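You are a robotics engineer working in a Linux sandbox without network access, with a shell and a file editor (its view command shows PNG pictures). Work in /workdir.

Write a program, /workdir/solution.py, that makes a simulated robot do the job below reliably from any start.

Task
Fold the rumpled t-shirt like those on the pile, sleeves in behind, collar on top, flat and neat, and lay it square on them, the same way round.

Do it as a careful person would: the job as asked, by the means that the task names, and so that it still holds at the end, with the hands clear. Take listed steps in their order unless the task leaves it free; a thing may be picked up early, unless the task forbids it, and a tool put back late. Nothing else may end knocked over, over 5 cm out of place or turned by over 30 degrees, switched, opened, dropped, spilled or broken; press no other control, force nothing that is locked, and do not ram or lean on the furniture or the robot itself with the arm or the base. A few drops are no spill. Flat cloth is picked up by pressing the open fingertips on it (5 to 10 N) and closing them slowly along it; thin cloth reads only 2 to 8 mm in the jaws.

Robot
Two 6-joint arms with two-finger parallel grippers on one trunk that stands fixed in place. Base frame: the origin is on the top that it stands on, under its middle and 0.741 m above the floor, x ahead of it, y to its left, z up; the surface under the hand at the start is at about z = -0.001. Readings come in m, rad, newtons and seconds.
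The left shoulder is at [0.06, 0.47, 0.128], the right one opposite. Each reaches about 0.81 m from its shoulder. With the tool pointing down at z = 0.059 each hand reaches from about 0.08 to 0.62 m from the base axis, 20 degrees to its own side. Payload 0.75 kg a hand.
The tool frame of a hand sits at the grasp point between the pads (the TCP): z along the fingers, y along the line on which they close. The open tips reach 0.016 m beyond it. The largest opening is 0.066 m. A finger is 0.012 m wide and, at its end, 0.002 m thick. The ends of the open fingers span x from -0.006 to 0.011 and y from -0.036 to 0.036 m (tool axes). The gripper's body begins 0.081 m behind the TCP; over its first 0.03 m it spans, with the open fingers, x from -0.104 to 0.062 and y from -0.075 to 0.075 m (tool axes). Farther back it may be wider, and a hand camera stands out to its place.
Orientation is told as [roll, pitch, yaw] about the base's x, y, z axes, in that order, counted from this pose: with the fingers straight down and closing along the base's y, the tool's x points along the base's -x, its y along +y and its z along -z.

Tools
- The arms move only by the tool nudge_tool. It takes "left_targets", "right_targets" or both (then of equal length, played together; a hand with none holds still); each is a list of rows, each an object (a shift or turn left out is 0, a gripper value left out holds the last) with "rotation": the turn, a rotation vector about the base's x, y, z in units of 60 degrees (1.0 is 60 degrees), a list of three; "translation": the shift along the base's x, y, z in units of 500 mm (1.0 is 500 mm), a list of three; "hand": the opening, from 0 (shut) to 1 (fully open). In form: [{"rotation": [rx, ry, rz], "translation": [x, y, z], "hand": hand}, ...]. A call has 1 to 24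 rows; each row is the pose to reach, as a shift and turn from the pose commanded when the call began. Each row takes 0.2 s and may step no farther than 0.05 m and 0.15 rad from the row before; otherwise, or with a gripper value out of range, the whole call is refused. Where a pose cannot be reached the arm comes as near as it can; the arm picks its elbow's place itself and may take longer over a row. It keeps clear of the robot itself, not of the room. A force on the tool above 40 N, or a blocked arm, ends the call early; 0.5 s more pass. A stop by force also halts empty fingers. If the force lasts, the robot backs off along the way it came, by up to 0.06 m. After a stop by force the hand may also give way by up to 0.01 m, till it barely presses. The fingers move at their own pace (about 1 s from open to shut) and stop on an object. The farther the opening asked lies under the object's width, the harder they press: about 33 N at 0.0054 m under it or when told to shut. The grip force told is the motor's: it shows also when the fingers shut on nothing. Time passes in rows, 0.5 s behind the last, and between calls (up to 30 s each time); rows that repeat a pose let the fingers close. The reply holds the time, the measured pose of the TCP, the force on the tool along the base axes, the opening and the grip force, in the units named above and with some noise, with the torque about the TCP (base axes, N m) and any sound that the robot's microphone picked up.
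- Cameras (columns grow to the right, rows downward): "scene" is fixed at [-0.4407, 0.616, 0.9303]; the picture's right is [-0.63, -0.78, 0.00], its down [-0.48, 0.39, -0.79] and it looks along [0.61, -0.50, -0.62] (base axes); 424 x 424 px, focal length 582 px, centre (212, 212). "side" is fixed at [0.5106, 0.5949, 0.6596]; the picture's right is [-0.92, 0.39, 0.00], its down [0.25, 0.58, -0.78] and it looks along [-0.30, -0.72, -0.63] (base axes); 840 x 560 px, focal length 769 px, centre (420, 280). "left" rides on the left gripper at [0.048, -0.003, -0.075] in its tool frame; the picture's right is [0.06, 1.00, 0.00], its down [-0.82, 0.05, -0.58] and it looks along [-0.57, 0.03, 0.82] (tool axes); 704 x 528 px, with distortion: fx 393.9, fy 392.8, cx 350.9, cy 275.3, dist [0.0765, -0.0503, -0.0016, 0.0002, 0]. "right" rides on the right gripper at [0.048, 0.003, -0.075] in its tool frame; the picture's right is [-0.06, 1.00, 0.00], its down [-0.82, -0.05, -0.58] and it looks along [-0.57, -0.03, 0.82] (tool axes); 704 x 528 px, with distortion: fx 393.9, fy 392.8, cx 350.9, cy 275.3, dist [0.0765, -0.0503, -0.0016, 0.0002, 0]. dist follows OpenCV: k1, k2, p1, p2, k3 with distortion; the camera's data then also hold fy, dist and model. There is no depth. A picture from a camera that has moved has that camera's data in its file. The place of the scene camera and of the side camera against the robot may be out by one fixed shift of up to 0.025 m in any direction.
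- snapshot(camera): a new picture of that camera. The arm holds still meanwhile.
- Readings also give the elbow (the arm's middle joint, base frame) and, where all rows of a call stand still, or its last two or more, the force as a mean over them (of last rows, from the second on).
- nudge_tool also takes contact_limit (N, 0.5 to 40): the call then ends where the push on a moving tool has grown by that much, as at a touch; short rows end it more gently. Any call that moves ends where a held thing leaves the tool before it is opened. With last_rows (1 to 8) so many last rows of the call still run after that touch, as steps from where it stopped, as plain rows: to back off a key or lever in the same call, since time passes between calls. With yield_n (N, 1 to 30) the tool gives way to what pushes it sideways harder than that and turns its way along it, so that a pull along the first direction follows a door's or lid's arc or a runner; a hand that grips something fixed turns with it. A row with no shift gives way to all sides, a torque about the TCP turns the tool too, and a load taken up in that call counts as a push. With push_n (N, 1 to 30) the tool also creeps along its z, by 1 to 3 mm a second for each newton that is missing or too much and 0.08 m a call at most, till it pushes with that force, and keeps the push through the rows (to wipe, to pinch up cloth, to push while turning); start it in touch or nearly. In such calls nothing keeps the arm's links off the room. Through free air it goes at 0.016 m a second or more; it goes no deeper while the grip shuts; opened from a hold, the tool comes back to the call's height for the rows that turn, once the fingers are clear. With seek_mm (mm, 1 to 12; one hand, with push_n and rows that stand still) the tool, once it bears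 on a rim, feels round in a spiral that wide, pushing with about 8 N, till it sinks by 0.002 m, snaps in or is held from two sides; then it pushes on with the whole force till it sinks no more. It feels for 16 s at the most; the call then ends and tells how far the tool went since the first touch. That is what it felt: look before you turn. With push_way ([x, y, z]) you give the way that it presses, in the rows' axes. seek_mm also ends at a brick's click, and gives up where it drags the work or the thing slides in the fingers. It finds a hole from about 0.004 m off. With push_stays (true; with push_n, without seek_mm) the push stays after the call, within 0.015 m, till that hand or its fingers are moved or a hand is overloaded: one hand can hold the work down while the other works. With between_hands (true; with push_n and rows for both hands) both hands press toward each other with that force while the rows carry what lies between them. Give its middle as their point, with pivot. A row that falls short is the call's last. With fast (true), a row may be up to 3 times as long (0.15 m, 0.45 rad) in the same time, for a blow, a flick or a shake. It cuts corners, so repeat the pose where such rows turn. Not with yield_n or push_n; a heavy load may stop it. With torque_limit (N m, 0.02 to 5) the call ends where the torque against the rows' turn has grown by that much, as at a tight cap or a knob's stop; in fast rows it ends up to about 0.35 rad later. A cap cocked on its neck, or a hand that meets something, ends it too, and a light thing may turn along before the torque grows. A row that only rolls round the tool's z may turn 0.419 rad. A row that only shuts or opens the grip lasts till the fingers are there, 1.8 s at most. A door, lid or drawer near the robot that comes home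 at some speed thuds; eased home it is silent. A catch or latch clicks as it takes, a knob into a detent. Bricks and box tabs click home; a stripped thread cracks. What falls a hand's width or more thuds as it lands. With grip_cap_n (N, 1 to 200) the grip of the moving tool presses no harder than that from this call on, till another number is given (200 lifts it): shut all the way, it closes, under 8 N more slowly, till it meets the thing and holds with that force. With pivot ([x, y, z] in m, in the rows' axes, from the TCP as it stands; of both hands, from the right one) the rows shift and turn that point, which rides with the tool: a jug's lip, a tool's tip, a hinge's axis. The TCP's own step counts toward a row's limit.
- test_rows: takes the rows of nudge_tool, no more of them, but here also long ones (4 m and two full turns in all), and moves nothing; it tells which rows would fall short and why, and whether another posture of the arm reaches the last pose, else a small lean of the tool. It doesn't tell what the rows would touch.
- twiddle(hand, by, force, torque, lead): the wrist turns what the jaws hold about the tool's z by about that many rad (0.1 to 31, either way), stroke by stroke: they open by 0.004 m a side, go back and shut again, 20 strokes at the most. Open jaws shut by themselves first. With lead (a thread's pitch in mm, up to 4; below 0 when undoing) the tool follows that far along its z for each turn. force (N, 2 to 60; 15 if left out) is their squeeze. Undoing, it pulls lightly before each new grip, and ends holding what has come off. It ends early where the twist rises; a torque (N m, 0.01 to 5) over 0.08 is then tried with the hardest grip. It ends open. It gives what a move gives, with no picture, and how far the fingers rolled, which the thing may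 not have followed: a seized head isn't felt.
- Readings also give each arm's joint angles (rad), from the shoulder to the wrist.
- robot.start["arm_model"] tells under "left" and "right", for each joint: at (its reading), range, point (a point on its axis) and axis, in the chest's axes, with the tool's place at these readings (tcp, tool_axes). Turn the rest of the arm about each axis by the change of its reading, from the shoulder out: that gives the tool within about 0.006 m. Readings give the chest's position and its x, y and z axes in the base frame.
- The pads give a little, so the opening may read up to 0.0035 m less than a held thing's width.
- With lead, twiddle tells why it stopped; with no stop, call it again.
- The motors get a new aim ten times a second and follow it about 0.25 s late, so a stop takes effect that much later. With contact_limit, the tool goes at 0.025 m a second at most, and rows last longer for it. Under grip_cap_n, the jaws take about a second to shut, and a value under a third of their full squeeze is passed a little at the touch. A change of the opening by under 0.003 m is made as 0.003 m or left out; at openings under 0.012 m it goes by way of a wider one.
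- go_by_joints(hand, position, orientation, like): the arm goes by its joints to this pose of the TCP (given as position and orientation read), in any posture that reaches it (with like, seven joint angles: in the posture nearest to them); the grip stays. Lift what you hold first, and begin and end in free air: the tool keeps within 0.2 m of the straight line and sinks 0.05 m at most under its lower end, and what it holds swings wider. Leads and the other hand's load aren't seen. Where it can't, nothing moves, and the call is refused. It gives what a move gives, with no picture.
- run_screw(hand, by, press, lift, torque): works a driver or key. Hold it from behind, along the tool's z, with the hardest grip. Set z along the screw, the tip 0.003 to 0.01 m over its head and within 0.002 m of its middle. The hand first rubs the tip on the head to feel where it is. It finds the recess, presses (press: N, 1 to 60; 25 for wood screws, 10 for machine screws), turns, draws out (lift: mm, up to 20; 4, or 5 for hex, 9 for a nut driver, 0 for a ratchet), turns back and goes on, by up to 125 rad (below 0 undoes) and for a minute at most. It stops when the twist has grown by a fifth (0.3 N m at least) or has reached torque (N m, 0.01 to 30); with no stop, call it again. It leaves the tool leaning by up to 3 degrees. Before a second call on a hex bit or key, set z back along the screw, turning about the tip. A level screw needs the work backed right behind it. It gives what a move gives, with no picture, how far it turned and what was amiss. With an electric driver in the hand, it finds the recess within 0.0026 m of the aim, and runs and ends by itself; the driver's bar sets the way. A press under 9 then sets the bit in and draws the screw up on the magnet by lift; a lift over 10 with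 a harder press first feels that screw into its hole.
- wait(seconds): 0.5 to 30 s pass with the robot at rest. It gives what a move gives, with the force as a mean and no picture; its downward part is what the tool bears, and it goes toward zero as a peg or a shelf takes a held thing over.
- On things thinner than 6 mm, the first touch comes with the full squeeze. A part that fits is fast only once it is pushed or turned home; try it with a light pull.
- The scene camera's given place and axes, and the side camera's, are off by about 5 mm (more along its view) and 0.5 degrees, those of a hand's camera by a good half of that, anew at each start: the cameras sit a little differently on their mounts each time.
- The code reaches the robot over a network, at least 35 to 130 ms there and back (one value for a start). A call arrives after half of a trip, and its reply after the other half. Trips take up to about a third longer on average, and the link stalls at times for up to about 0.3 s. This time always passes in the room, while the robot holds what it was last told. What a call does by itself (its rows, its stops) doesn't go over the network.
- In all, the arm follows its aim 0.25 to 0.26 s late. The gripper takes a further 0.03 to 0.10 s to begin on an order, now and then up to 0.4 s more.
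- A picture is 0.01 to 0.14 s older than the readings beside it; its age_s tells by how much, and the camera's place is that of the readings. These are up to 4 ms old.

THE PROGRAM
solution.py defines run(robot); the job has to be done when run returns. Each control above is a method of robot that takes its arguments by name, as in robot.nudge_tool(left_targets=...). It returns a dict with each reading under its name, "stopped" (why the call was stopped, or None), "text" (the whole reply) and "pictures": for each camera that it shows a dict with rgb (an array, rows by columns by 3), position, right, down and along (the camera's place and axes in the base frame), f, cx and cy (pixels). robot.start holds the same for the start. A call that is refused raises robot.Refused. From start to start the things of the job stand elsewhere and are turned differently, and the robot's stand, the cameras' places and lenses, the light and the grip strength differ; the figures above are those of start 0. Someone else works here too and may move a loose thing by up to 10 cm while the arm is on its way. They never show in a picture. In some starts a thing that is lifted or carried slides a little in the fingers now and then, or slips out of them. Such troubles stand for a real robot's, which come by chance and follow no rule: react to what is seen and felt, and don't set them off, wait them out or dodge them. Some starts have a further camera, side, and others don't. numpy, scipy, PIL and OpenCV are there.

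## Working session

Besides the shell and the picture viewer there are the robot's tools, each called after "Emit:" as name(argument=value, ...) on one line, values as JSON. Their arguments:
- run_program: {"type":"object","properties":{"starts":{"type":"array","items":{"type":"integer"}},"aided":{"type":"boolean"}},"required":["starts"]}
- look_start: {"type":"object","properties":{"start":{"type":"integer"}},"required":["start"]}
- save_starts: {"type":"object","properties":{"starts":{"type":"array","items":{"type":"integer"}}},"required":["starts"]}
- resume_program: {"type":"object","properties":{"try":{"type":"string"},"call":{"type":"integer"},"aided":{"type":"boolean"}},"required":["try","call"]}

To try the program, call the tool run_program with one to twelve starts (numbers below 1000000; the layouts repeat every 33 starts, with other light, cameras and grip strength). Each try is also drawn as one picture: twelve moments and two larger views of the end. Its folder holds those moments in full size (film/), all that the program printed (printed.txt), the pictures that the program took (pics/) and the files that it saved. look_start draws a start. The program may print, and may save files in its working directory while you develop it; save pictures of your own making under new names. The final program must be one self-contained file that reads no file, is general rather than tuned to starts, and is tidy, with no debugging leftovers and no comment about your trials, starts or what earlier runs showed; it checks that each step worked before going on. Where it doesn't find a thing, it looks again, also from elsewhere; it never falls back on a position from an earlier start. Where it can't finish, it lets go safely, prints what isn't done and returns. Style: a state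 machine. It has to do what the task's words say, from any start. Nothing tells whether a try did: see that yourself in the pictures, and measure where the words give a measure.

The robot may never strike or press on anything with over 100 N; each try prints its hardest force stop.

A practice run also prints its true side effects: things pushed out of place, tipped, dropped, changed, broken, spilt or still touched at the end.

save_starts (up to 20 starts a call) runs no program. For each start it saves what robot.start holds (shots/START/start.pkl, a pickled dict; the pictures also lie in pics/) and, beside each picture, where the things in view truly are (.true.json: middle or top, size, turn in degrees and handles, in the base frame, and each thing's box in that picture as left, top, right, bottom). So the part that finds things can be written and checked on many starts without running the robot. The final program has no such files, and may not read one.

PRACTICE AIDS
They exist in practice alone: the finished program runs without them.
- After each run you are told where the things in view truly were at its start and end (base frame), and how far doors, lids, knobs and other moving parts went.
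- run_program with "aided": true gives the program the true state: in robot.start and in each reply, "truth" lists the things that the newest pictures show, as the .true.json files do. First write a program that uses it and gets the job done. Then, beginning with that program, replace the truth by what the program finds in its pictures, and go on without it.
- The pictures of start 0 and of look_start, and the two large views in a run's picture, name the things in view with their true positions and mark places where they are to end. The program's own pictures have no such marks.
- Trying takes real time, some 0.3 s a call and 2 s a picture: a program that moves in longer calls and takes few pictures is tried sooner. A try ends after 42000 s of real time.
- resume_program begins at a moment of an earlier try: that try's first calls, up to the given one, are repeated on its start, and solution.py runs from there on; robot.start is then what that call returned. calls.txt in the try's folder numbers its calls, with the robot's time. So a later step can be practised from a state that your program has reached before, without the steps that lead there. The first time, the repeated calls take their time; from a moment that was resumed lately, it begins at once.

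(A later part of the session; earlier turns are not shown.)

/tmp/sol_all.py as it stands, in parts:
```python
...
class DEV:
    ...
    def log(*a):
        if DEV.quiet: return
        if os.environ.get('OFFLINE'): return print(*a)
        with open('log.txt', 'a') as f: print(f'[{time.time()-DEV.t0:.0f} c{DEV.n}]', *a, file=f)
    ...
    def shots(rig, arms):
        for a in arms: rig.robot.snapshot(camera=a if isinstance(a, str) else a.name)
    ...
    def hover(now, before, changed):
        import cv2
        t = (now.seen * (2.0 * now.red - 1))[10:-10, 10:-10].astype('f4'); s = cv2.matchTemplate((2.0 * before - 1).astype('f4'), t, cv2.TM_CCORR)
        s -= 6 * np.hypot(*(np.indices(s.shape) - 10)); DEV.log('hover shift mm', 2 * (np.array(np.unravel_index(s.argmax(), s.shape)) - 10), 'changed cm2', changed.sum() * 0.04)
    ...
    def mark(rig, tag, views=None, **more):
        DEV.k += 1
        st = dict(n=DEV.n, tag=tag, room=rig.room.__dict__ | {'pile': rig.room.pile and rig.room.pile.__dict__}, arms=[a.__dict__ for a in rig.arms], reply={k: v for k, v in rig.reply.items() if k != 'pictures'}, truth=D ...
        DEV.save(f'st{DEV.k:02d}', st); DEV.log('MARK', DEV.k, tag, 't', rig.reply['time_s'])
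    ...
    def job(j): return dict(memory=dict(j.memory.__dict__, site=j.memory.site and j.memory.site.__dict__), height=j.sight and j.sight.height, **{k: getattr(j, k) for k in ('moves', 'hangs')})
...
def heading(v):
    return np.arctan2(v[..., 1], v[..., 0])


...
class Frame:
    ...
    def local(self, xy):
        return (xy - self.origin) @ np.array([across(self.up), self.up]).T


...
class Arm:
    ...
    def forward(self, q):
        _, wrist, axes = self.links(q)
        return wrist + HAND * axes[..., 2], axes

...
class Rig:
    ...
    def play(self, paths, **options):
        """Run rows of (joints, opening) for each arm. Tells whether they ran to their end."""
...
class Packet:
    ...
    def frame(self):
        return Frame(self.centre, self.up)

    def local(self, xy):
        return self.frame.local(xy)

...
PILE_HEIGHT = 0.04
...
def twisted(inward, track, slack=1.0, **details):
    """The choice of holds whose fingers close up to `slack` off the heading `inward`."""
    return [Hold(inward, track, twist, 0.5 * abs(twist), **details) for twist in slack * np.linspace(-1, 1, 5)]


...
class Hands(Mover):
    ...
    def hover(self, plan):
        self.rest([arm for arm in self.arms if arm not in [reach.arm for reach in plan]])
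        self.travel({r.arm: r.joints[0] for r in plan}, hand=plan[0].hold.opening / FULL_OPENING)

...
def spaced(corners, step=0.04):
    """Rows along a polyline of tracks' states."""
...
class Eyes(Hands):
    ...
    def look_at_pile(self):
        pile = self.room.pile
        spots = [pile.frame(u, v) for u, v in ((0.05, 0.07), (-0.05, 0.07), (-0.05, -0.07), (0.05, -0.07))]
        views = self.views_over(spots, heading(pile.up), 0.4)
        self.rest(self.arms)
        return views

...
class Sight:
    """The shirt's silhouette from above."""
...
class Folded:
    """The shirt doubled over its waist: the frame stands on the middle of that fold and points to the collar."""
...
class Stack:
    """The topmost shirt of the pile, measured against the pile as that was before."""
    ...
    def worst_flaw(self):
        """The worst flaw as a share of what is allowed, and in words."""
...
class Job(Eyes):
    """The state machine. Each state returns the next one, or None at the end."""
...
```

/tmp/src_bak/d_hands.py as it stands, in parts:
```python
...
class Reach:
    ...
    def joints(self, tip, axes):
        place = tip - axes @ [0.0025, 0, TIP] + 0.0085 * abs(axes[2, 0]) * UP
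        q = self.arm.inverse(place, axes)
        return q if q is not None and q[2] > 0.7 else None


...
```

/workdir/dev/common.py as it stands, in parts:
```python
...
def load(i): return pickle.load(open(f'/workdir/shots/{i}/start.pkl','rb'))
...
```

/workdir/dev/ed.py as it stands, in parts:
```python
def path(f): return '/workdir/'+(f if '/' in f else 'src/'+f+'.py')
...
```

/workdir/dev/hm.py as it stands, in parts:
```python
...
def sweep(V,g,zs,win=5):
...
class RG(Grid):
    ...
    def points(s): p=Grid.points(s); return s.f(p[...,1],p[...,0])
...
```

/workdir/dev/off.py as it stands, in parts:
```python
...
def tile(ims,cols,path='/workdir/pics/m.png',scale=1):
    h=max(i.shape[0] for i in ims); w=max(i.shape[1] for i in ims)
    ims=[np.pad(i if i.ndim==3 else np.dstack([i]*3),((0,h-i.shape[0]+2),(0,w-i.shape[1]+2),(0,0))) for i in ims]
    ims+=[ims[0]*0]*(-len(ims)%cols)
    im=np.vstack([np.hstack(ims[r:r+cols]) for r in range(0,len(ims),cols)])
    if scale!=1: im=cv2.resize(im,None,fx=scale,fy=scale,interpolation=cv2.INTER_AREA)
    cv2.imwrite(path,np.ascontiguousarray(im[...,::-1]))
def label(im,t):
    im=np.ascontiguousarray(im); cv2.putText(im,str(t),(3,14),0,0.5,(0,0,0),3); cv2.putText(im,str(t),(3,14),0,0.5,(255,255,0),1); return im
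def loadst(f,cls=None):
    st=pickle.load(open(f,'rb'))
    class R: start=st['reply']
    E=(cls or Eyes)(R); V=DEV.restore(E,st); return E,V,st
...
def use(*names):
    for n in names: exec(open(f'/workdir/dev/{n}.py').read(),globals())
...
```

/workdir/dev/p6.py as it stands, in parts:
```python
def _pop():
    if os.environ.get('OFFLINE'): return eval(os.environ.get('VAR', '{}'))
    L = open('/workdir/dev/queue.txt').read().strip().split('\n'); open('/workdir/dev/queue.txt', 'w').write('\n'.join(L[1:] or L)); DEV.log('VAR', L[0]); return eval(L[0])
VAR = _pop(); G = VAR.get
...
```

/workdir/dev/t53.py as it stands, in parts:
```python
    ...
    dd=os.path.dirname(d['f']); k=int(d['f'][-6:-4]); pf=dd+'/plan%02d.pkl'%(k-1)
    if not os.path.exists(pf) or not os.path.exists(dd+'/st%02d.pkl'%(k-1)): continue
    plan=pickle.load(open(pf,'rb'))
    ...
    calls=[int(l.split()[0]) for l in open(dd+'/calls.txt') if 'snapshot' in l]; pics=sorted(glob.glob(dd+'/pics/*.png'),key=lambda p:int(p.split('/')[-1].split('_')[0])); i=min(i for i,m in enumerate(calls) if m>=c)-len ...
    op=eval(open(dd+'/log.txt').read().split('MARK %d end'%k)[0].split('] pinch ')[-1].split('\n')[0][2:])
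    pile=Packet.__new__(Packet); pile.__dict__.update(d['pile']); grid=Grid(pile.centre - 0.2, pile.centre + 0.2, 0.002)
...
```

View /workdir/pics/m.png

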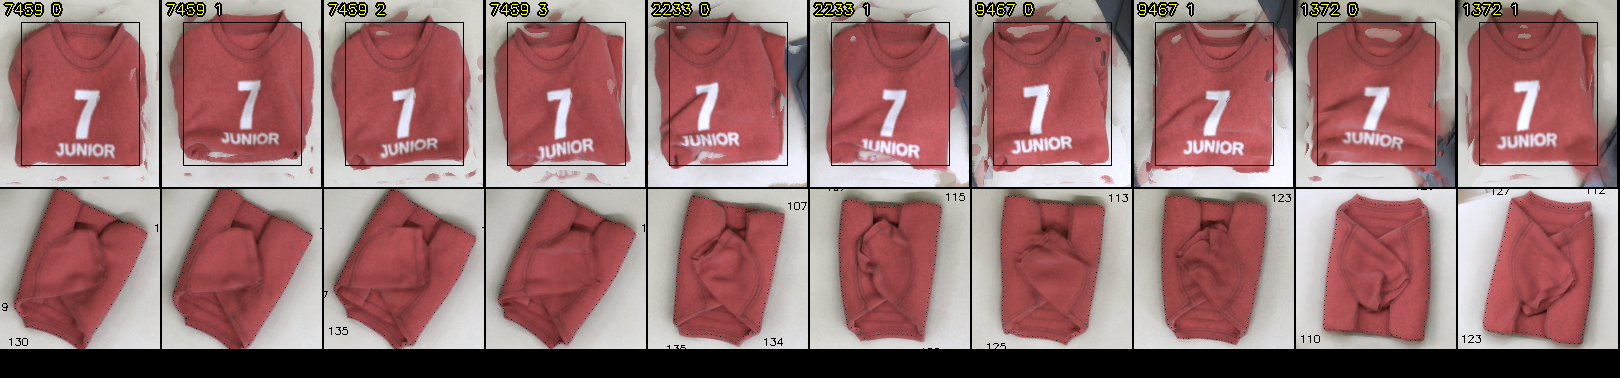

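```bash
cd /workdir/dev && cat > r1.py <<'EOF'
from off import *
import hm
DEV.quiet=True
out=pickle.load(open('r1.pkl','rb')) if os.path.exists('r1.pkl') else {}
for d in sorted(sum([glob.glob(f'/workdir/runs/{r}_start*') for r in sys.argv[1:]],[])):
    marks=[int(l.split('MARK')[1].split()[0]) for l in open(d+'/log.txt') if 'MARK' in l and ' end ' in l] if os.path.exists(d+'/log.txt') else [99]
    for k in marks:
        key=d.split('/')[-1].replace('_start','_')+':%d'%k
        if key in out: continue
        E,V,st=loadst(d+'/st%02d.pkl'%k); P=E.room.pile; g=hm.RG(P.centre,P.up,0.15,0.0015)
        H,C=hm.sweep(V,g,E.room.table+np.arange(0.03,0.11,0.002),3)
        out[key]=(((H-P.top)*1e3).astype('f2'),np.clip(C*220,0,255).astype('u1'))
pickle.dump(out,open('r1.pkl','wb')); print(len(out))
EOF
time python3 r1.py 080 082 087 088 089 090; cat t53.py | head -40; sed -n '/def pinch/,$p' ../src/d_hands.py
```

```text
84
from off import *
import re
def view_of(f,E,V):
    c=json.load(open(f[:-3]+'json')); arm=E.arms['right' in f.split('/')[-1]]; ref=[v for v in V if v.arm is arm]
    if not ref: ref=[v for v in loadst(os.path.dirname(os.path.dirname(f))+'/st02.pkl')[1]+loadst(os.path.dirname(os.path.dirname(f))+'/st03.pkl')[1] if v.arm.name==arm.name]
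    ref=ref[0]; A=np.stack([c[k] for k in ('right','down','along')],1)@ref.local_axes.T; u,_,vt=np.linalg.svd(A); A=u@vt; p=np.array(c['position'])-A@ref.local_place
    c['rgb']=cv2.imread(f)[...,::-1]; return View(c,arm,arm.solve(p,A)[0])
if __name__=='__main__':
  D=pickle.load(open('/tmp/ends.pkl','rb')); out=[]
  for key,d in D.items():
    dd=os.path.dirname(d['f']); k=int(d['f'][-6:-4]); pf=dd+'/plan%02d.pkl'%(k-1)
    if not os.path.exists(pf) or not os.path.exists(dd+'/st%02d.pkl'%(k-1)): continue
    plan=pickle.load(open(pf,'rb'))
    if len(plan)<2: continue
    n=pickle.load(open(d['f'],'rb'))['n']; E,V,st=loadst(dd+'/st%02d.pkl'%(k-1)); S=Sight(V,E.room,st['job']['height']); F=Folded(S,st['job']['memory']['collar_way'])
    c=max(int(x) for x in re.findall(r'c(\d+)\][^\n]*push_n',open(dd+'/moves.txt').read()) if int(x)<n)
    calls=[int(l.split()[0]) for l in open(dd+'/calls.txt') if 'snapshot' in l]; pics=sorted(glob.glob(dd+'/pics/*.png'),key=lambda p:int(p.split('/')[-1].split('_')[0])); i=min(i for i,m in enumerate(calls) if m>=c)-len(calls)
    op=eval(open(dd+'/log.txt').read().split('MARK %d end'%k)[0].split('] pinch ')[-1].split('\n')[0][2:])
    pile=Packet.__new__(Packet); pile.__dict__.update(d['pile']); grid=Grid(pile.centre - 0.2, pile.centre + 0.2, 0.002)
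    cloth,bare,_=d['mid']; hull=blobs(grow(grow((cloth>1)&(bare==0),-2),2))[0]; u,v=pile.local(outline_of(hull,grid)).T; uc=(u[v<-0.07].max()+u[v<-0.07].min())/2
    for j,(name,inw,tr,J) in enumerate(plan):
        hu,hv=pile.local(tr[-1,:2]); sg=np.sign(hu); neck=pile.local(np.array(d['truth']['neck'][:2]))
        try: hov,pr=view_of(pics[i+j-2],E,V),view_of(pics[i+j],E,V)
        except IndexError: continue
        assert pr.arm.name==name
        out.append(dict(key=key,name=name,inw=inw,tr=tr,J=J,op=op[j],ear=hv-v[sg*(u-uc)>0.04].min(),neck=neck*[sg,1]-[0,hv],hov=hov.__dict__|{'arm':hov.arm.__dict__},pr=pr.__dict__|{'arm':pr.arm.__dict__},outline=S.outline,frame=F.frame.__dict__,table=E.room.table,width=F.width,pre=F.frame.local(np.array(st['truth']['neck'][:2])),first=st['job']['memory']['folded_sides'][0],wide=np.ptp(u),side=(sg*u[v<-0.07]).max()-abs(hu),sidemax=(sg*u).max(),mid=pile.local(np.array(d['truth']['centre'][:2]))*[sg,1]))
  pickle.dump(out,open('/tmp/bites.pkl','wb')); print(len(out))
    def pinch(self, plan):
        """Press the fingertips on the cloth, more firmly after a miss, and shut them. Tells whether every hand has cloth."""
        arms = [reach.arm for reach in plan]
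        self.play({r.arm: [(r.joints[0] + f * (r.joints[1] - r.joints[0]), r.arm.hand) for f in (0.45, 0.75, 0.9, 1)]
                   for r in plan})
        self.play({r.arm: [(r.joints[1], r.arm.hand)] * 7 for r in plan},
                  push_n=PRESS + 2 * min(self.misses, 2), push_way=[0, 0, -1])
        DEV.shots(self, arms)  #DEV
        self.play({arm: [(arm.joints, 0.0)] for arm in arms})
        # Jaws that meet a thick bunch squeeze only gently, till they are shut a second time from nearly closed.
        weak = [arm for arm in arms if self.reply[arm.name + "_finger_force"] < 13 and self.opening(arm) < 0.0055]
        for hand in (0.09, 0.0) if weak else ():
            self.play({arm: [(arm.joints, hand)] for arm in weak})
        DEV.log('pinch', len(weak), [self.opening(arm) for arm in arms])  #DEV
        self.misses = 0 if self.holding(arms) else self.misses + 1
        return not self.misses

    def holding(self, arms):
        return all(self.opening(arm) > THINNEST_GRIP for arm in arms)

    def carry(self, plan):
        """Follow the tracks. Tells whether the cloth is still held at their end."""
        for reach in plan:
            if reach.hold.trail is not None:
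                reach.allow_for(self.opening(reach.arm))
        arrived = self.play({r.arm: [(q, 0.0) for q in r.joints[2:]] for r in plan})
        return arrived and self.holding([r.arm for r in plan])

    def let_go(self, arms, opening=0.02):
        hand = opening / FULL_OPENING
        paths = {}
        for arm in arms:
            place, axes = arm.pose
            paths[arm] = [(arm.joints, hand)]
            for back, rise in ((0.02, 0.0), (0.04, 0.005), (0.05, 0.04)):
                q = arm.inverse(place + rise * UP - back * axes[:, 2], axes)
                clear = q is not None and self.room.clearance(arm, q) > -0.005
                paths[arm].append((q if clear else paths[arm][-1][0], hand))
        self.play(paths)

    def withdraw(self):
        """Open the hands, and take them up and away."""
        busy = [arm for arm in self.arms if arm.hand < 1]
        if busy:
            self.let_go(busy, 0.03)
        self.rest(self.arms)


def effort(plan):
    return np.inf if plan is None else sum(reach.cost for reach in plan)


def spaced(corners, step=0.04):
    """Rows along a polyline of tracks' states."""
    corners = np.asarray(corners, float)
    rows = [corners[0]]
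    for a, b in zip(corners, corners[1:]):
        count = int(np.ceil(max(norm((b - a)[:3]) / step, norm((b - a)[3:]) / 0.14, 0.1)))
        rows += [a + k / count * (b - a) for k in range(1, count + 1)]
    return np.array(rows)


real	1m13.547s
user	1m11.071s
sys	0m0.584s
```

```bash
cd /workdir/dev && cat > r2.py <<'EOF'
from off import *
D=pickle.load(open('r1.pkl','rb'))
import hm
g=hm.RG(np.zeros(2),np.array([1.,0]),0.15,0.0015); P=g.points(); Vv,Uu=P[...,0],P[...,1]
def prof(H,u0=0,w=0.03): return np.median(H.astype('f4')[:,abs(Uu[0]-u0)<w],1)
vs=Vv[:,0]
def ridge(H):
    z=prof(H); k=15; r=z[k:-k]-np.maximum(z[:-2*k],z[2*k:]); r2=z[k:-k]-(z[:-2*k]+z[2*k:])/2; m=(vs[k:-k]<0)&(vs[k:-k]>-0.095); return r[m].max()
R={k:ridge(H) for k,(H,C) in D.items()}
if __name__=='__main__':
    ims=[]
    for k in sorted(D,key=R.get):
        H,C=D[k]; im=np.full((70,180,3),255,'u1')
        for u0,w,c in ((0.06,0.012,(0,160,0)),(-0.06,0.012,(0,0,255)),(0,0.03,(255,0,0))):
            cv2.polylines(im,[np.c_[90+vs*666,62-prof(H,u0,w)].astype(int)],False,c)
        cv2.line(im,(14,62),(166,62),(0,0,0)); cv2.putText(im,f'{k} {R[k]:.0f}',(0,10),0,0.38,(0,0,0)); ims.append(im)
    tile(ims,8)
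EOF
python3 r2.py
```

```text
(no output)
```

View /workdir/pics/m.png

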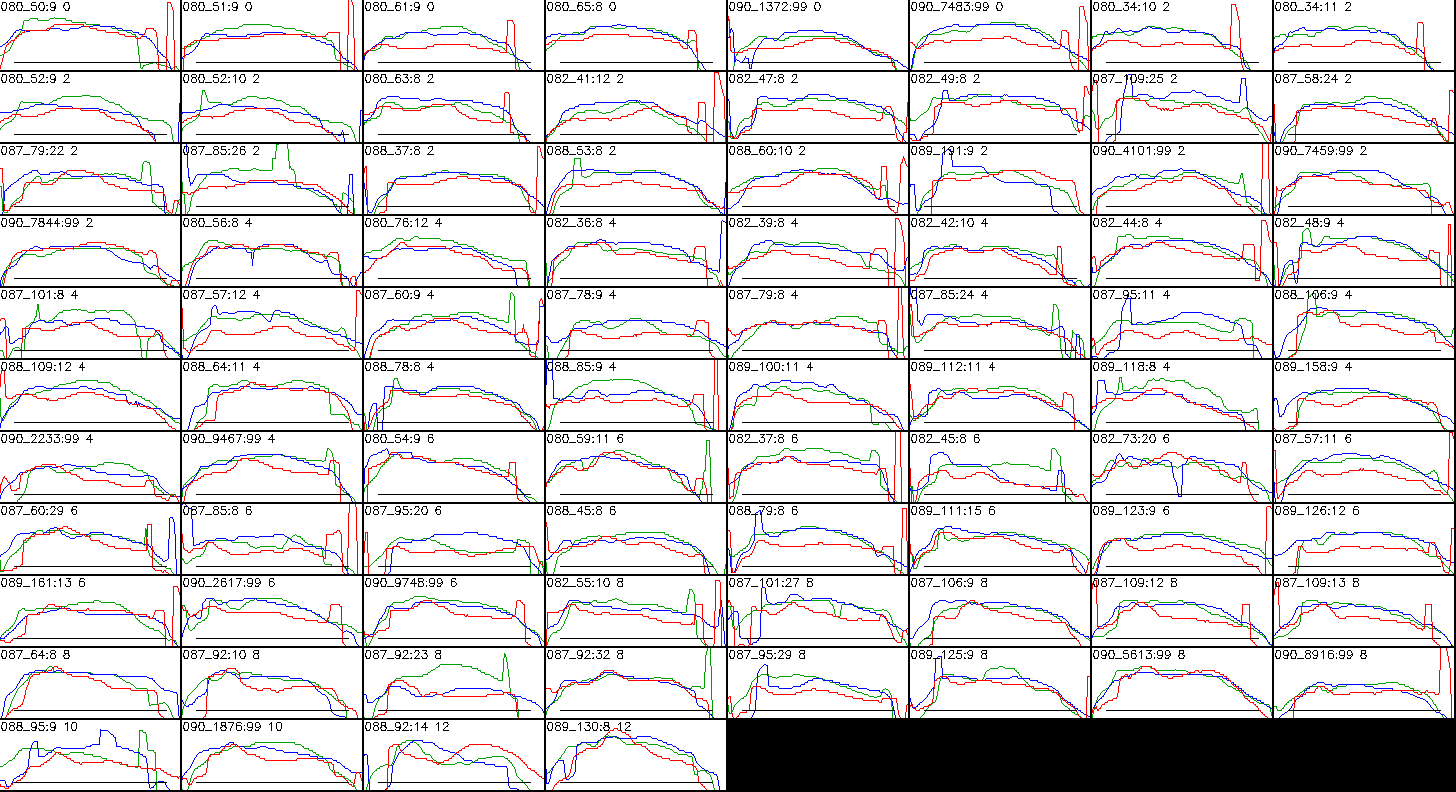

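```bash
cd /workdir/dev && cat > r3.py <<'EOF'
from r2 import *
import re
DEV.quiet=True
rows=[]
for key in D:
    run,rest=key.split('_'); s,k=rest.split(':'); k=int(k); dd=f'/workdir/runs/{run}_start{s}'
    pf=dd+'/plan%02d.pkl'%(k-1)
    if not os.path.exists(pf): continue
    plan=pickle.load(open(pf,'rb'))
    if len(plan)<2: continue
    E,V,st=loadst(dd+'/st%02d.pkl'%(k-1))
    if st['job']['memory']['collar_way'] is None: continue
    F=Folded(Sight(V,E.room,st['job']['height']),st['job']['memory']['collar_way'])
    E2,V2,s2=loadst(dd+'/st%02d.pkl'%k); P=E2.room.pile
    op=eval(open(dd+'/log.txt').read().split('MARK %d end'%k)[0].split('] pinch ')[-1].split('\n')[0][2:])
    tr=(plan[0][2]+plan[1][2])/2; hv=P.local(tr[:,:2])[:,1]; top=np.where(tr[:,2]>0.25)[0][-1]
    lean=np.mean([E2.arms[n=='right'].forward(np.array(J[-1]))[1][:2,2]@P.up for n,_,_,J in plan])
    lean0=np.mean([E2.arms[n=='right'].forward(np.array(J[1]))[1][:2,2]@F.frame.up for n,_,_,J in plan])
    neck=P.local(np.array(s2['truth']['neck'][:2]))[1]; pre=F.frame.local(np.array(st['truth']['neck'][:2]))[1]
    H,C=D[key]; z=ndimage.gaussian_filter(H.astype('f4'),2); gv=np.gradient(z,1.5,axis=0); m=(abs(Uu)<0.05)&(Vv>-0.08)&(Vv<0.05)
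    pale=(C[...,1]>0.8*C[...,0])&(abs(Uu)<0.07)&(Vv>-0.1)&(Vv<0.05); pv=np.percentile(Vv[pale],[3,98])
    rows.append((key,R[key],100*np.percentile(-gv[m],95),F.length*1e3,F.width*1e3,np.mean(op)*1e3,(hv[top]-hv[-1]-F.length)*1e3,lean,lean0,(neck-hv[-1]-pre)*1e3,(pv[0]-hv[-1])*1e3,np.ptp(pv)*1e3,(s2['truth']['top_z']-P.top)*1e3,(P.top-E2.room.table)*1e3))
pickle.dump(rows,open('r3.pkl','wb'))
X=np.array([r[1:] for r in rows]); names='ridge slope length width op drag lean lean0 short letter print topz pileh'.split()
print(len(X)); 
for i,n in enumerate(names): print(f'{n:7s} mean {X[:,i].mean():7.2f} sd {X[:,i].std():6.2f} r_ridge {np.corrcoef(X[:,0],X[:,i])[0,1]:.2f} r_slope {np.corrcoef(X[:,1],X[:,i])[0,1]:.2f} r_short {np.corrcoef(X[:,8],X[:,i])[0,1]:.2f}')
EOF
time python3 r3.py
```

```text
67
ridge   mean    4.75 sd   2.63 r_ridge 1.00 r_slope 0.42 r_short -0.23
slope   mean   31.58 sd  13.12 r_ridge 0.42 r_slope 1.00 r_short -0.35
length  mean  227.35 sd   3.02 r_ridge -0.11 r_slope 0.02 r_short -0.04
width   mean  161.48 sd   6.42 r_ridge 0.00 r_slope -0.09 r_short 0.11
op      mean    4.91 sd   0.93 r_ridge -0.05 r_slope -0.03 r_short -0.45
drag    mean    4.08 sd  23.18 r_ridge -0.36 r_slope -0.27 r_short -0.08
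lean    mean    0.10 sd   0.13 r_ridge -0.18 r_slope -0.10 r_short 0.35
lean0   mean    0.01 sd   0.11 r_ridge -0.17 r_slope -0.19 r_short 0.34
short   mean  -33.20 sd   9.71 r_ridge -0.23 r_slope -0.35 r_short 1.00
letter  mean   -4.37 sd   8.83 r_ridge -0.14 r_slope -0.03 r_short -0.07
print   mean   99.94 sd  14.89 r_ridge 0.05 r_slope -0.05 r_short 0.33
topz    mean   44.12 sd   4.66 r_ridge 0.43 r_slope 0.21 r_short -0.09
pileh   mean   40.00 sd   0.00 r_ridge -0.04 r_slope -0.15 r_short 0.03
real	0m13.011s
user	0m11.838s
sys	0m0.452s
```

```bash
cd /workdir/dev && cat > r4.py <<'EOF'
from r2 import *
rows=pickle.load(open('r3.pkl','rb')); X=[];ims=[]
for r in rows:
    H,C=D[r[0]]; z=ndimage.median_filter(H.astype('f4'),9)
    mid=np.percentile(z[(abs(Uu)<0.075)&(Vv>-0.05)&(Vv<0.06)],99); end=np.percentile(z[(abs(Uu)<0.08)&(Vv>-0.1)&(Vv<-0.05)],97); med=np.median(z[(abs(Uu)<0.075)&(Vv>-0.09)&(Vv<0.06)])
    X.append((r[12],mid,end,max(mid,end),med,r[4],r[5]))
X=np.array(X); print(X.mean(0),X.std(0)); print(np.corrcoef(X.T)); print(np.sort(X[:,0]).round())
for i in list(np.argsort(-X[:,0])[:16])+list(np.argsort(X[:,0])[:8]):
    H,C=D[rows[i][0]]; h=cv2.applyColorMap(np.clip(H.astype('f4')/60*255,0,255).astype('u1'),cv2.COLORMAP_TURBO)[...,::-1]
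    ims.append(label(np.vstack([C[12:-12],h[12:-12]]),f'{rows[i][0]} {X[i,0]:.0f}'))
tile(ims,8)
EOF
python3 r4.py
```

```text
[ 44.119  42.776  37.731  43.91   29.224 161.476   4.913] [4.656 9.949 4.799 9.684 3.893 6.421 0.933]
[[ 1.     0.002  0.474  0.07   0.156 -0.06  -0.013]
 [ 0.002  1.    -0.059  0.969  0.204 -0.115  0.015]
 [ 0.474 -0.059  1.     0.098  0.545 -0.075 -0.1  ]
 [ 0.07   0.969  0.098  1.     0.202 -0.097 -0.008]
 [ 0.156  0.204  0.545  0.202  1.    -0.053 -0.161]
 [-0.06  -0.115 -0.075 -0.097 -0.053  1.    -0.146]
 [-0.013  0.015 -0.1   -0.008 -0.161 -0.146  1.   ]]
[37. 37. 37. 38. 38. 38. 38. 38. 38. 38. 39. 39. 39. 39. 40. 40. 40. 41. 41. 41. 41. 41. 42. 42. 42. 43. 43. 43. 43. 43. 43. 43. 43. 43. 43. 44. 44. 44. 45. 45. 45. 45. 46. 46. 46. 46. 46. 46. 46.
 47. 47. 47. 48. 48. 48. 49. 49. 50. 50. 51. 51. 51. 52. 53. 53. 55. 55.]
```

View /workdir/pics/m.png

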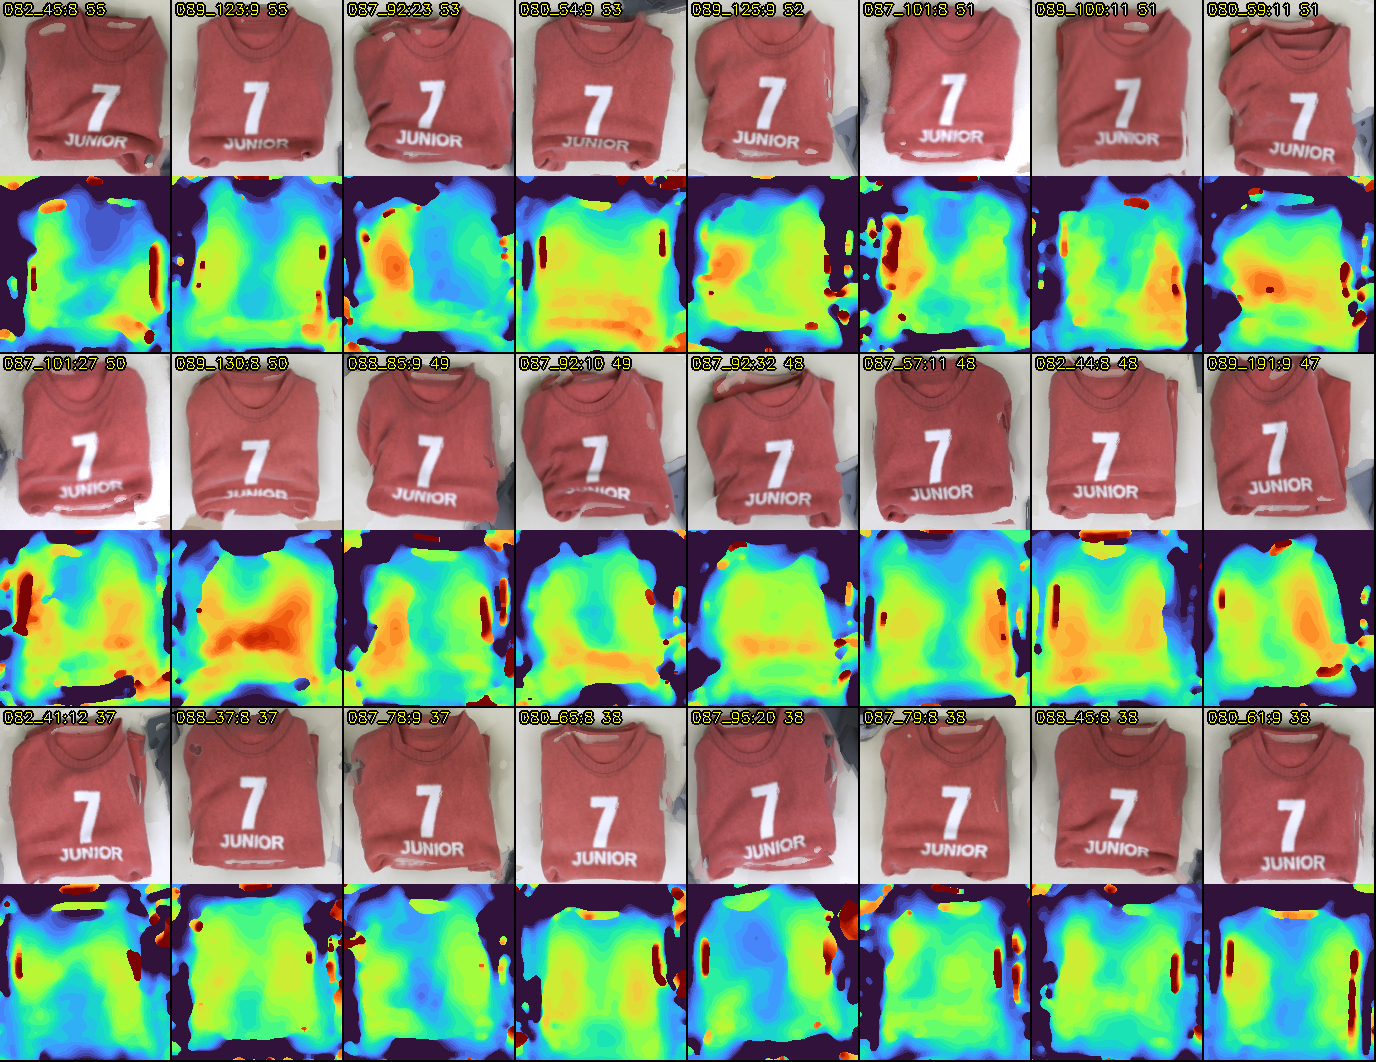

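```bash
cd /workdir; sed -n '1,/def pinch/p' src/d_hands.py; grep MARK runs/089_start130/log.txt | tail -2; cat dev/mk.sh; grep -n "def travel" -A32 src/c_motion.py
```

```text
# ---------------------------------------------------------------- pinching and carrying

HOVER = 0.075
NEARLY_TOUCHING = 0.008
PRESS = 5
THINNEST_GRIP = 0.0008
SAG = 0.022
# The length of cloth that a grip on the packet takes up: usually, and for each unit of its thickness in the jaws.
USUAL_DEPTH, BITE_DEPTH = 0.019, 4
# Fingers take up less of lying cloth if they point along it, and hold hanging cloth higher if they point down.
POINTING_DEPTH = np.array([-0.018, -0.018, 0.01])
# The hand may lean from the attitude asked for: a lattice of further splay and tilt.
LEANS = 0.2 * np.array([[i + j / 2, j * 0.866] for i in range(-12, 13) for j in range(-12, 13)])
LEANS = np.array(sorted(LEANS[norm(LEANS) < 1.9], key=norm))
NEXT_LEANS = norm(LEANS[:, None] - LEANS).argsort(1)[:, :7]
PINCH_LEANS = (LEANS[:, 1] == 0) & (norm(LEANS) < 0.85)


class Hold:
    """A pinch and the way that it is carried.

    `track` has rows of the fingertips' x, y and height over the table, of their turn about the vertical,
    of their tilt, which swings them towards the heading `inward`, and of their splay, which swings them to the
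    right of it. Its first row is the pinch. The fingers close along `inward` turned by `twist`.
    `stiffness` tells how much splay and tilt matter at the pinch, on the way and at the end,
    `cost` how much worse this hold is than others.
    `deeper` tells how each row moves if the pinch is shifted into the cloth; by default it turns with the hand.
    `trail` is the way in which the cloth leaves the hand in each row, if the size of the bite is to be allowed for."""

    def __init__(self, inward, track, twist=0.0, cost=0.0, opening=0.03, deeper=None, trail=None,
                 stiffness=((2, 2), (0.02, 0.02), (0.7, 1))):
        self.inward, self.twist, self.cost, self.opening = inward, twist, cost, opening
        self.trail, self.stiffness = trail, stiffness
        self.track = np.pad(np.asarray(track, float), ((0, 0), (0, 6 - len(track[0]))))
        self.deeper = way(inward + self.track[:, 3]) if deeper is None else deeper

    def adapt(self, room, misses):
        """After misses, take a bigger bite with the outer finger lower. Do not straddle a plate's edge."""
        self.opening += 0.008 * min(misses, 2)
        self.track[0, 4] = self.track[0, 4] or 0.25 * (misses % 2)
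        tips = self.track[0, :2] + np.outer([0.5, -0.5], self.opening * way(self.inward + self.twist))
        for depth, aside in product(0.004 * np.arange(min(misses, 3), 9), (0, 1, -1)):
            shifts = depth * (np.cos(aside) * self.deeper + np.sin(aside) * across(self.deeper))
            steps = room.off_plates(tips + shifts[0])
            if steps.min() > 0.012 or steps.max() < -0.005:
                self.track[:, :2] += shifts
                self.cost += 50 * depth
                return
        self.cost += 3


def twisted(inward, track, slack=1.0, **details):
    """The choice of holds whose fingers close up to `slack` off the heading `inward`."""
    return [Hold(inward, track, twist, 0.5 * abs(twist), **details) for twist in slack * np.linspace(-1, 1, 5)]


def crowding(gap):
    return (np.maximum(0.025 - gap, 0) / 0.02) ** 2


def postures(arm, tips, axes, room):
    """For fingertips and tool axes: the joints, the arm's spheres, and the strain, infinite where impossible."""
    rise = 0.0085 * abs(axes[..., 2, 0]) + SAG * norm(tips[..., :2] - arm.shoulder[:2]) ** 2
    q, reached = arm.solve(tips - axes @ [0.004, 0, TIP] + rise[..., None] * UP, axes)
    reached &= norm(tips[..., :2]) > POST_FOOT + 0.015
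    spheres, strain = np.zeros(reached.shape + (len(ARM_RADII), 3), np.float32), np.full(reached.shape, np.inf)
    spheres[reached] = arm.spheres(q[reached])
    gap = room.gap_to(spheres[reached])
    stretched = (np.maximum([0.78, 0.4] - q[reached][:, [2, 4]], 0) / 0.25) ** 2
    strain[reached] = np.where(gap > 0, crowding(gap) + stretched.sum(1), np.inf)
    return q, spheres, strain


class Reach:
    """One arm's way of doing a hold, with the hand rolled by a given angle."""

    def __init__(self, arm, hold, roll, room):
        self.arm, self.hold, self.room = arm, hold, room
        track = np.vstack([hold.track[:1], hold.track])
        track[:2, 2] += [HOVER, NEARLY_TOUCHING + hold.opening / 2 * abs(np.sin(track[0, 4]))]
        track[:2, 2] += (PILE_HEIGHT + 0.008) * (room.pile.outside(track[0, :2]) < 0)
        track[:, 2] += PLATE_HEIGHT * (room.off_plates(track[:, :2]) < 0.015)
        self.tips = track[:, :3] + room.table * UP
        self.angles, self.roll = track[:, 3:] + [hold.inward, 0, 0], roll
        self.leaning = np.repeat([(0, 0), *hold.stiffness], [1, 1, len(track) - 3, 1], 0) @ LEANS.T ** 2
        strain = self.lattice(slice(2), PINCH_LEANS)[2].max(0) + self.leaning[1, PINCH_LEANS]
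        self.pinch_cost = hold.cost + strain.min()
        self.choices = self.cost = self.leans = self.joints = self.spheres = None

    def postures(self, tips, angles, leans):
        turn, tilt, splay = np.moveaxis(angles, -1, 0)
        axes = tool_axes(turn, tilt + leans[..., 1]) @ rot_z(-self.hold.twist) @ rot_x(splay + leans[..., 0])
        return postures(self.arm, tips, axes @ rot_z(self.roll), self.room)

    def lattice(self, rows, leans):
        return self.postures(self.tips[rows, None], self.angles[rows, None], LEANS[leans])

    def route(self, other=None):
        """Choose a lean for each row, clear of the other arm's spheres if given. Returns the cost."""
        self.choices = self.choices or self.lattice(slice(None), slice(None))
        q, spheres, strain = self.choices
        cost = 0.3 * strain + self.leaning
        if other is not None:
            rows, leans = np.nonzero(np.isfinite(cost))
            cost[rows, leans] += 0.3 * crowding(gap_between(spheres[rows, leans], other[rows]) - 0.005)
        total, steps = np.where(PINCH_LEANS, cost[0] + cost[1] + 0.7 * strain[1], np.inf), []
        for row in range(2, len(cost)):
            jump = abs(q[row, :, None] - q[row - 1, NEXT_LEANS]).max(-1)
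            options = total[NEXT_LEANS] + np.where(jump < 1.0, 0.3 * jump ** 2, np.inf)
            steps.append(NEXT_LEANS[np.arange(len(LEANS)), options.argmin(1)])
            total = options.min(1) + cost[row]
        self.cost = self.hold.cost + total.min()
        picks = [total.argmin()]
        for step in steps[::-1]:
            picks.insert(0, step[picks[0]])
        rough = LEANS[picks[:1] + picks]
        for width in (2.0, 1.0, 0.1):
            self.leans = ndimage.gaussian_filter1d(rough, width, axis=0, mode="nearest")
            self.leans[:2] = rough[:2]
            self.joints, self.spheres, smooth = self.postures(self.tips, self.angles, self.leans)
            if smooth.max() < strain[np.arange(1, len(cost)), picks].max() + 0.4:
                break
        return self.cost

    def allow_for(self, bite):
        """Give way along the cloth by as much as the grip takes up more of it than usual, as far as that is in reach."""
        pointing = self.arm.forward(self.joints[1:])[1][..., 2] * self.hold.trail
        shifts = (BITE_DEPTH * min(bite, 0.008) + pointing @ POINTING_DEPTH - USUAL_DEPTH)[:, None] * self.hold.trail
        for share in (0.25, 0.5, 0.75, 1):
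            joints, _, strain = self.postures(self.tips[1:] + share * shifts, self.angles[1:], self.leans[1:])
            self.joints[1:][np.isfinite(strain)] = joints[np.isfinite(strain)]


def reaches(arm, holds, room):
    """An arm's ways of doing one of some holds, the best first."""
    ways = [Reach(arm, hold, roll, room) for hold in holds for roll in (np.pi / 2, -np.pi / 2)]
    return sorted((reach for reach in ways if reach.pinch_cost < np.inf), key=lambda reach: reach.pinch_cost)


def best_route(ways, other=None):
    best = None
    for reach in ways:
        if best is not None and reach.pinch_cost + 0.5 * (best.cost - best.pinch_cost) > best.cost + 0.01:
            break
        if reach.route(other) < (np.inf if best is None else best.cost):
            best = reach
    return best


class Hands(Mover):
    """Pinches cloth and carries it along planned tracks."""

    misses = 0

    def plan(self, choices):
        """Reaches for one arm or for both, given each one's choice of holds; None if there are none."""
        for hold in sum(choices.values(), []):
            hold.adapt(self.room, self.misses)
        ways = [reaches(arm, holds, self.room) for arm, holds in choices.items()]
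        if not all(ways):
            return None
        if len(ways) == 1:
            reach = best_route(ways[0])
            return reach and [reach]
        ways.sort(key=lambda found: -found[0].pinch_cost)
        last = best_route(ways[0])
        for turn in (1, 0, 1, 0):
            reach = last and best_route(ways[turn], last.spheres)
            if reach and gap_between(reach.spheres, last.spheres).min() > (0.012 if turn else 0.002):
                return [reach, last]
            last = reach
        return None

    def hover(self, plan):
        self.rest([arm for arm in self.arms if arm not in [reach.arm for reach in plan]])
        self.travel({r.arm: r.joints[0] for r in plan}, hand=plan[0].hold.opening / FULL_OPENING)

    def pinch(self, plan):
[2385 c188] MARK 7 inspect t 330.2
[2912 c224] MARK 8 end t 403.7
#!/bin/sh
cd /workdir; cat src/dev.py src/[a-z]_*.py $(for f in "$@"; do echo dev/$f.py; done) > solution.py; python3 -m py_compile solution.py
97:    def travel(self, goal, hand=1.0):
98-        """Go to these joints through free air, drawing the arms in on the way if need be."""
99-        start = {arm: arm.joints for arm in goal}
100-        floor = {arm: min(arm.pose[0][2], arm.forward(goal[arm])[0][2], 0.12) - 0.02 for arm in goal}
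101-
102-        def safety(path):
103-            return min(min(self.margin(step), *(arm.forward(q)[0][2] - floor[arm] for arm, q in step.items()))
104-                       for step in path)
105-
106-        needed = min(safety([start, goal]), 0.01) - 0.003
107-        path = self.sweep(start, goal)
108-        for facing, share in product((None, goal, start), (0.3, 0.6, 1.0)):
109-            if safety(path) >= needed:
110-                break
111-            middle = {arm: (1 - share) * (start[arm] + goal[arm]) / 2 + share * self.rest_joints(arm) for arm in goal}
112-            for arm in goal:
113-                middle[arm][[0, 5]] = (facing or middle)[arm][0], (start[arm][5] + goal[arm][5]) / 2
114-            path = max(path, self.sweep(start, middle) + self.sweep(middle, goal), key=safety)
115-        if safety(path) < needed: DEV.log('unsafe', round(safety(path), 3), round(needed, 3))  #DEV
116-        if safety(path) < needed - 0.015 or not self.play({arm: [(step[arm], hand) for step in path] for arm in goal}):
117-            raise Trouble("an arm's way is not free")
118-
119-    def rest(self, arms):
120-        goal = {arm: self.rest_joints(arm) for arm in arms if norm(arm.joints - self.rest_joints(arm)) > 0.1}
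121-        if goal:
122-            self.travel(goal)
123-        for arm in arms:
124-            if not arm.anchored:
125-                self.anchor(arm)
126-
127-    def touch_table(self, arm, xy):
128-        """Set the shut fingertips lightly on the table. Returns the joints' readings there."""
129-        axes = tool_axes(arm.bearing(xy))
```

```bash
cd /workdir/dev && cat > x1.py <<'EOF'


def touch(j, rows, along_v, opening=0.066):
    pile = j.room.pile
    track = spaced([(*pile.frame(u, v), PILE_HEIGHT + z, 0, 0, 0) for u, v, z in rows], 0.012)
    track[0, 2] = 0.045
    holds = lambda: twisted(heading(pile.up) + (0 if along_v else np.pi / 2), track, 0.2, opening=opening, stiffness=((2, 2), (0.5, 0.5), (1, 1)))
    plan = min((j.plan({arm: holds()}) for arm in j.arms), key=effort)
    DEV.log('touch', plan and (plan[0].arm.name, round(plan[0].cost, 2)))
    if os.environ.get('OFFLINE') or not plan: return
    j.hover(plan); r = plan[0]
    low = int(np.argmin(r.tips[:, 2])); last = len(r.tips) - int(np.argmin(r.tips[::-1, 2]))
    j.play({r.arm: [(q, r.arm.hand) for q in r.joints[1:last]]})
    DEV.shots(j, [r.arm])
    j.play({r.arm: [(q, r.arm.hand) for q in r.joints[last:]]})


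def pat(j, u, v, z=0.01): touch(j, [(u, v, 0.06), (u, v, z), (u, v, 0.07)], True)
VARIANTS = dict(
    C=lambda j: [pat(j, s * 0.068, -0.062) for s in (1, -1)],
    L=lambda j: [pat(j, s * 0.05, -0.015) for s in (1, -1)],
    M=lambda j: [pat(j, 0, -0.01)],
    D=lambda j: touch(j, [(0, -0.078, 0.06), (0, -0.078, 0.008), (0, -0.098, 0.008), (0, -0.1, 0.07)], False),
    S=lambda j: [touch(j, [(s * 0.035, 0.0, 0.06), (s * 0.035, -0.01, 0.026), (s * 0.035, -0.125, 0.026), (s * 0.035, -0.13, 0.07)], False, 0.05) for s in (1, -1)],
    N=lambda j: None)


def report(j, name):
    j.rest(j.arms)
    views = j.look_at_pile(); P = j.room.pile; T = DEV.truth
    DEV.mark(j, 'end', views, job=DEV.job(j))
    DEV.log('RES', name, 'top', round((T['top_z'] - P.top) * 1e3), 'mid', P.local(np.array(T['centre'][:2])) * 1e3, round((T['centre'][2] - P.top) * 1e3, 1), 'neck', P.local(np.array(T['neck'][:2])) * 1e3)
    Stack(views, P).worst_flaw()


def check_pile(j):
    q = open('/workdir/dev/queue.txt').read().split(); open('/workdir/dev/queue.txt', 'w').write(' '.join(q[1:]))
    for name in q[0]:
        VARIANTS[name](j); report(j, name)
Job.check_pile = check_pile
EOF
cat > /tmp/t.py <<'EOF'
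import sys; sys.path.insert(0,'/workdir/dev')
from off import *
import off; off.use('x1')
E,V,st=loadst('/workdir/runs/089_start130/st08.pkl',Job); print(st['truth'])
for k,f in off.VARIANTS.items(): f(E)
EOF
python3 /tmp/t.py && sh mk.sh x1 && echo "NCLM D S" > queue.txt
```

```text
{'name': 'red t-shirt', 'centre': [0.333, 0.049, 0.055], 'corners': [[0.419, -0.043, 0.069], [0.434, 0.127, 0.065], [0.239, 0.147, 0.05], [0.232, -0.035, 0.046]], 'top_z': 0.085, 'own_corners': [[0.242, 0.007, 0.043], [0.263, 0.095, 0.047], [0.344, 0.086, 0.04], [0.316, 0.057, 0.04]], 'lies_open': 0.28, 'neck': [0.215, 0.061, 0.041]}
touch ('right', np.float64(0.1))
touch ('left', np.float64(0.0))
touch ('left', np.float64(0.1))
touch ('left', np.float64(0.0))
touch ('left', np.float64(0.0))
touch ('left', np.float64(0.16))
touch ('left', np.float64(0.38))
touch ('left', np.float64(0.05))
```

Emit:
resume_program(try="089_start130", call=224, aided=true)

```text
start 130: the program ran to its end; ended at 539 s after 68 calls; force stops 0; side effects: none; picture: runs/091_start130/film.png
truly, at the start (base frame, m): red t-shirt middle [0.184, -0.171, 0.019], its own corners (two of the hem, then the upper outer ends) [[0.24, -0.166, 0.0], [0.179, -0.176, -0.001], [0.174, -0.102, -0.002], [0.188, -0.294, -0.001]], the middle of its top edge [0.129, -0.189, -0.001], 22% lying open; cleaner bottle middle [0.494, 0.831, 0.044], turned 83.0 degrees; suede brush middle [0.419, 0.87, 0.014], turned 173.0 degrees
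truly, at the end (base frame, m): red t-shirt middle [0.333, 0.051, 0.051], its own corners (two of the hem, then the upper outer ends) [[0.241, 0.006, 0.041], [0.259, 0.093, 0.045], [0.344, 0.086, 0.04], [0.316, 0.058, 0.04]], the middle of its top edge [0.213, 0.061, 0.041], 28% lying open; folded red t-shirt middle [0.316, 0.055, 0.028], turned 84.0 degrees; folded red t-shirt middle [0.306, 0.053, 0.007], turned 82.0 degrees
```

```bash
cd /workdir/dev && grep -E "RES|stack|CRASH|TROUBLE" ../runs/091_start130/log.txt; python3 hm.py 4 ../runs/091_start130/st*.pkl
```

```text
[882 c235] RES N top 50 mid [ -1.445 -20.571] 20.4 neck [-0.12 98.03]
[883 c235] stack 36 [-2.  2.] [ 11. -11.] [195. 218.] 0 [ 4.  2. 10.] 0.68
[945 c256] RES C top 44 mid [ -2.551 -21.453] 19.4 neck [-1.226 97.149]
[946 c256] stack 32 [-0.  0.] [ 11. -12.] [197. 216.] -2 [4. 2. 7.] 0.48
[1017 c276] RES L top 37 mid [ -3.432 -20.347] 17.4 neck [  0.104 100.017]
[1017 c276] stack 32 [1. 0.] [ 11. -10.] [199. 218.] -1 [4. 2. 5.] 0.48
[1055 c292] RES M top 36 mid [ -3.432 -20.347] 16.4 neck [  0.104 100.017]
[1055 c292] stack 28 [1. 2.] [ 11. -10.] [199. 220.] 2 [4. 2. 5.] 0.5
```

View /workdir/pics/m.png

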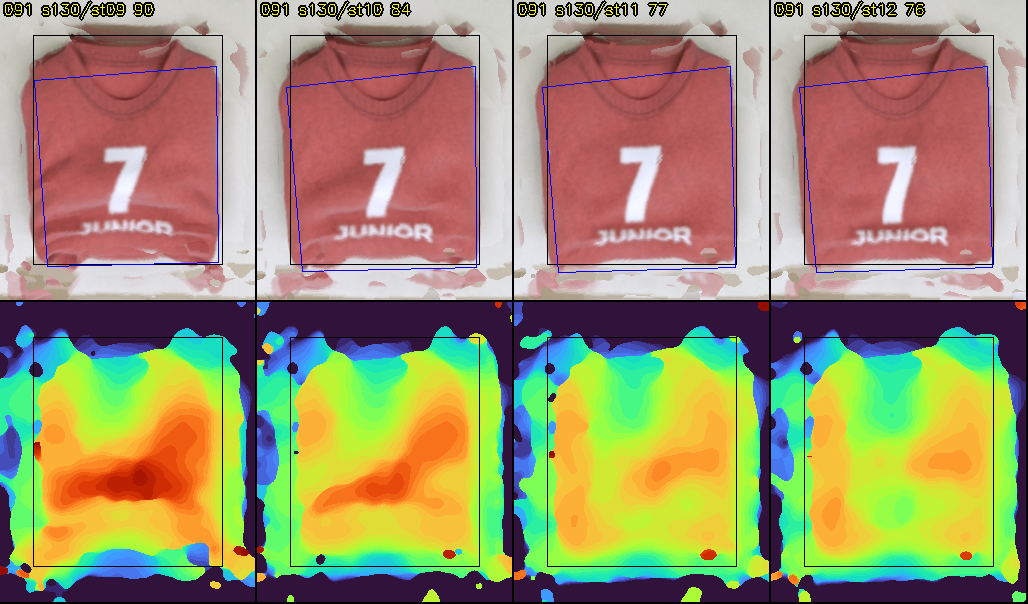

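```bash
cd /workdir/dev; grep -E " 0\.0[4-7][0-9]* *\] err" ../runs/091_start130/moves.txt | cut -c1-150; grep -A1 -E " 0\.0[4-7][0-9]* *\] err" ../runs/091_start130/moves.txt | grep -vE " 0\.0[4-7][0-9]* *\] err" | cut -c1-150; cat >> x1.py <<'EOF'
VARIANTS.update(
    A=lambda j: [pat(j, u, v, 0.003) for u, v in ((0, -0.01), (0.05, -0.015), (0.068, -0.062), (-0.05, -0.015), (-0.068, -0.062))],
    B=lambda j: [pat(j, u, v, 0.003) for u, v in ((0.072, 0.025), (0.028, 0.005), (0.03, -0.05), (-0.072, 0.025), (-0.028, 0.005), (-0.03, -0.05))])
EOF
sh mk.sh x1 && echo "ABAD" > queue.txt
```

```text
[894 c237] t 433.6 7 {} | r [ 0.367 -0.019  0.068] err [ 1. -3. -3.] F [0.1, -1.4, 5.5] op 1.00 0.0659 0.1 right joints allow a turn about the tool's 
[917 c242] t 443.4 7 {} | l [0.387 0.108 0.067] err [ 0.  1. -2.] F [0.6, -1.2, 4.9] op 1.00 0.0659 0.2 left joints allow a turn about the tool's z of
[957 c258] t 474.4 7 {} | l [0.328 0.002 0.068] err [ 2.  2. -3.] F [-0.5, 2.2, 3.5] op 1.00 0.0659 0.0 left joints allow a turn about the tool's z of
[984 c262] t 483.3 7 {} | l [0.338 0.094 0.066] err [-1. -1. -1.] F [-0.2, 0.2, 5.4] op 1.00 0.0659 0.1 left joints allow a turn about the tool's z of
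[1026 c278] t 513.7 7 {} | l [0.329 0.053 0.067] err [ 0.  2. -4.] F [0.0, -0.5, 4.0] op 1.00 0.0659 0.1 left joints allow a turn about the tool's z o
[907 c239] t 435.5 6 {} | r [ 0.367 -0.019  0.128] err [  1.  -3. -12.] F [-7.4, -11.8, -3.0] op 1.00 0.0659 0.0 right joints allow a turn about the t
--
[932 c244] t 445.3 6 {} | l [0.387 0.108 0.127] err [ -3.   3. -23.] F [0.2, -1.4, -4.2] op 1.00 0.0659 0.0 left joints allow a turn about the tool's 
--
[970 c260] t 476.2 6 {} | l [0.328 0.002 0.128] err [  1.   5. -25.] F [1.8, -1.2, -3.8] op 1.00 0.0659 0.1 left joints allow a turn about the tool's 
--
[1002 c264] t 485.2 6 {} | l [0.339 0.095 0.126] err [ -4.   2. -19.] F [-0.3, -0.9, -4.2] op 1.00 0.0659 0.1 left joints allow a turn about the tool'
--
[1039 c280] t 515.5 6 {} | l [0.329 0.053 0.127] err [ -2.   4. -22.] F [0.4, -0.8, -4.3] op 1.00 0.0659 0.1 left joints allow a turn about the tool's
```

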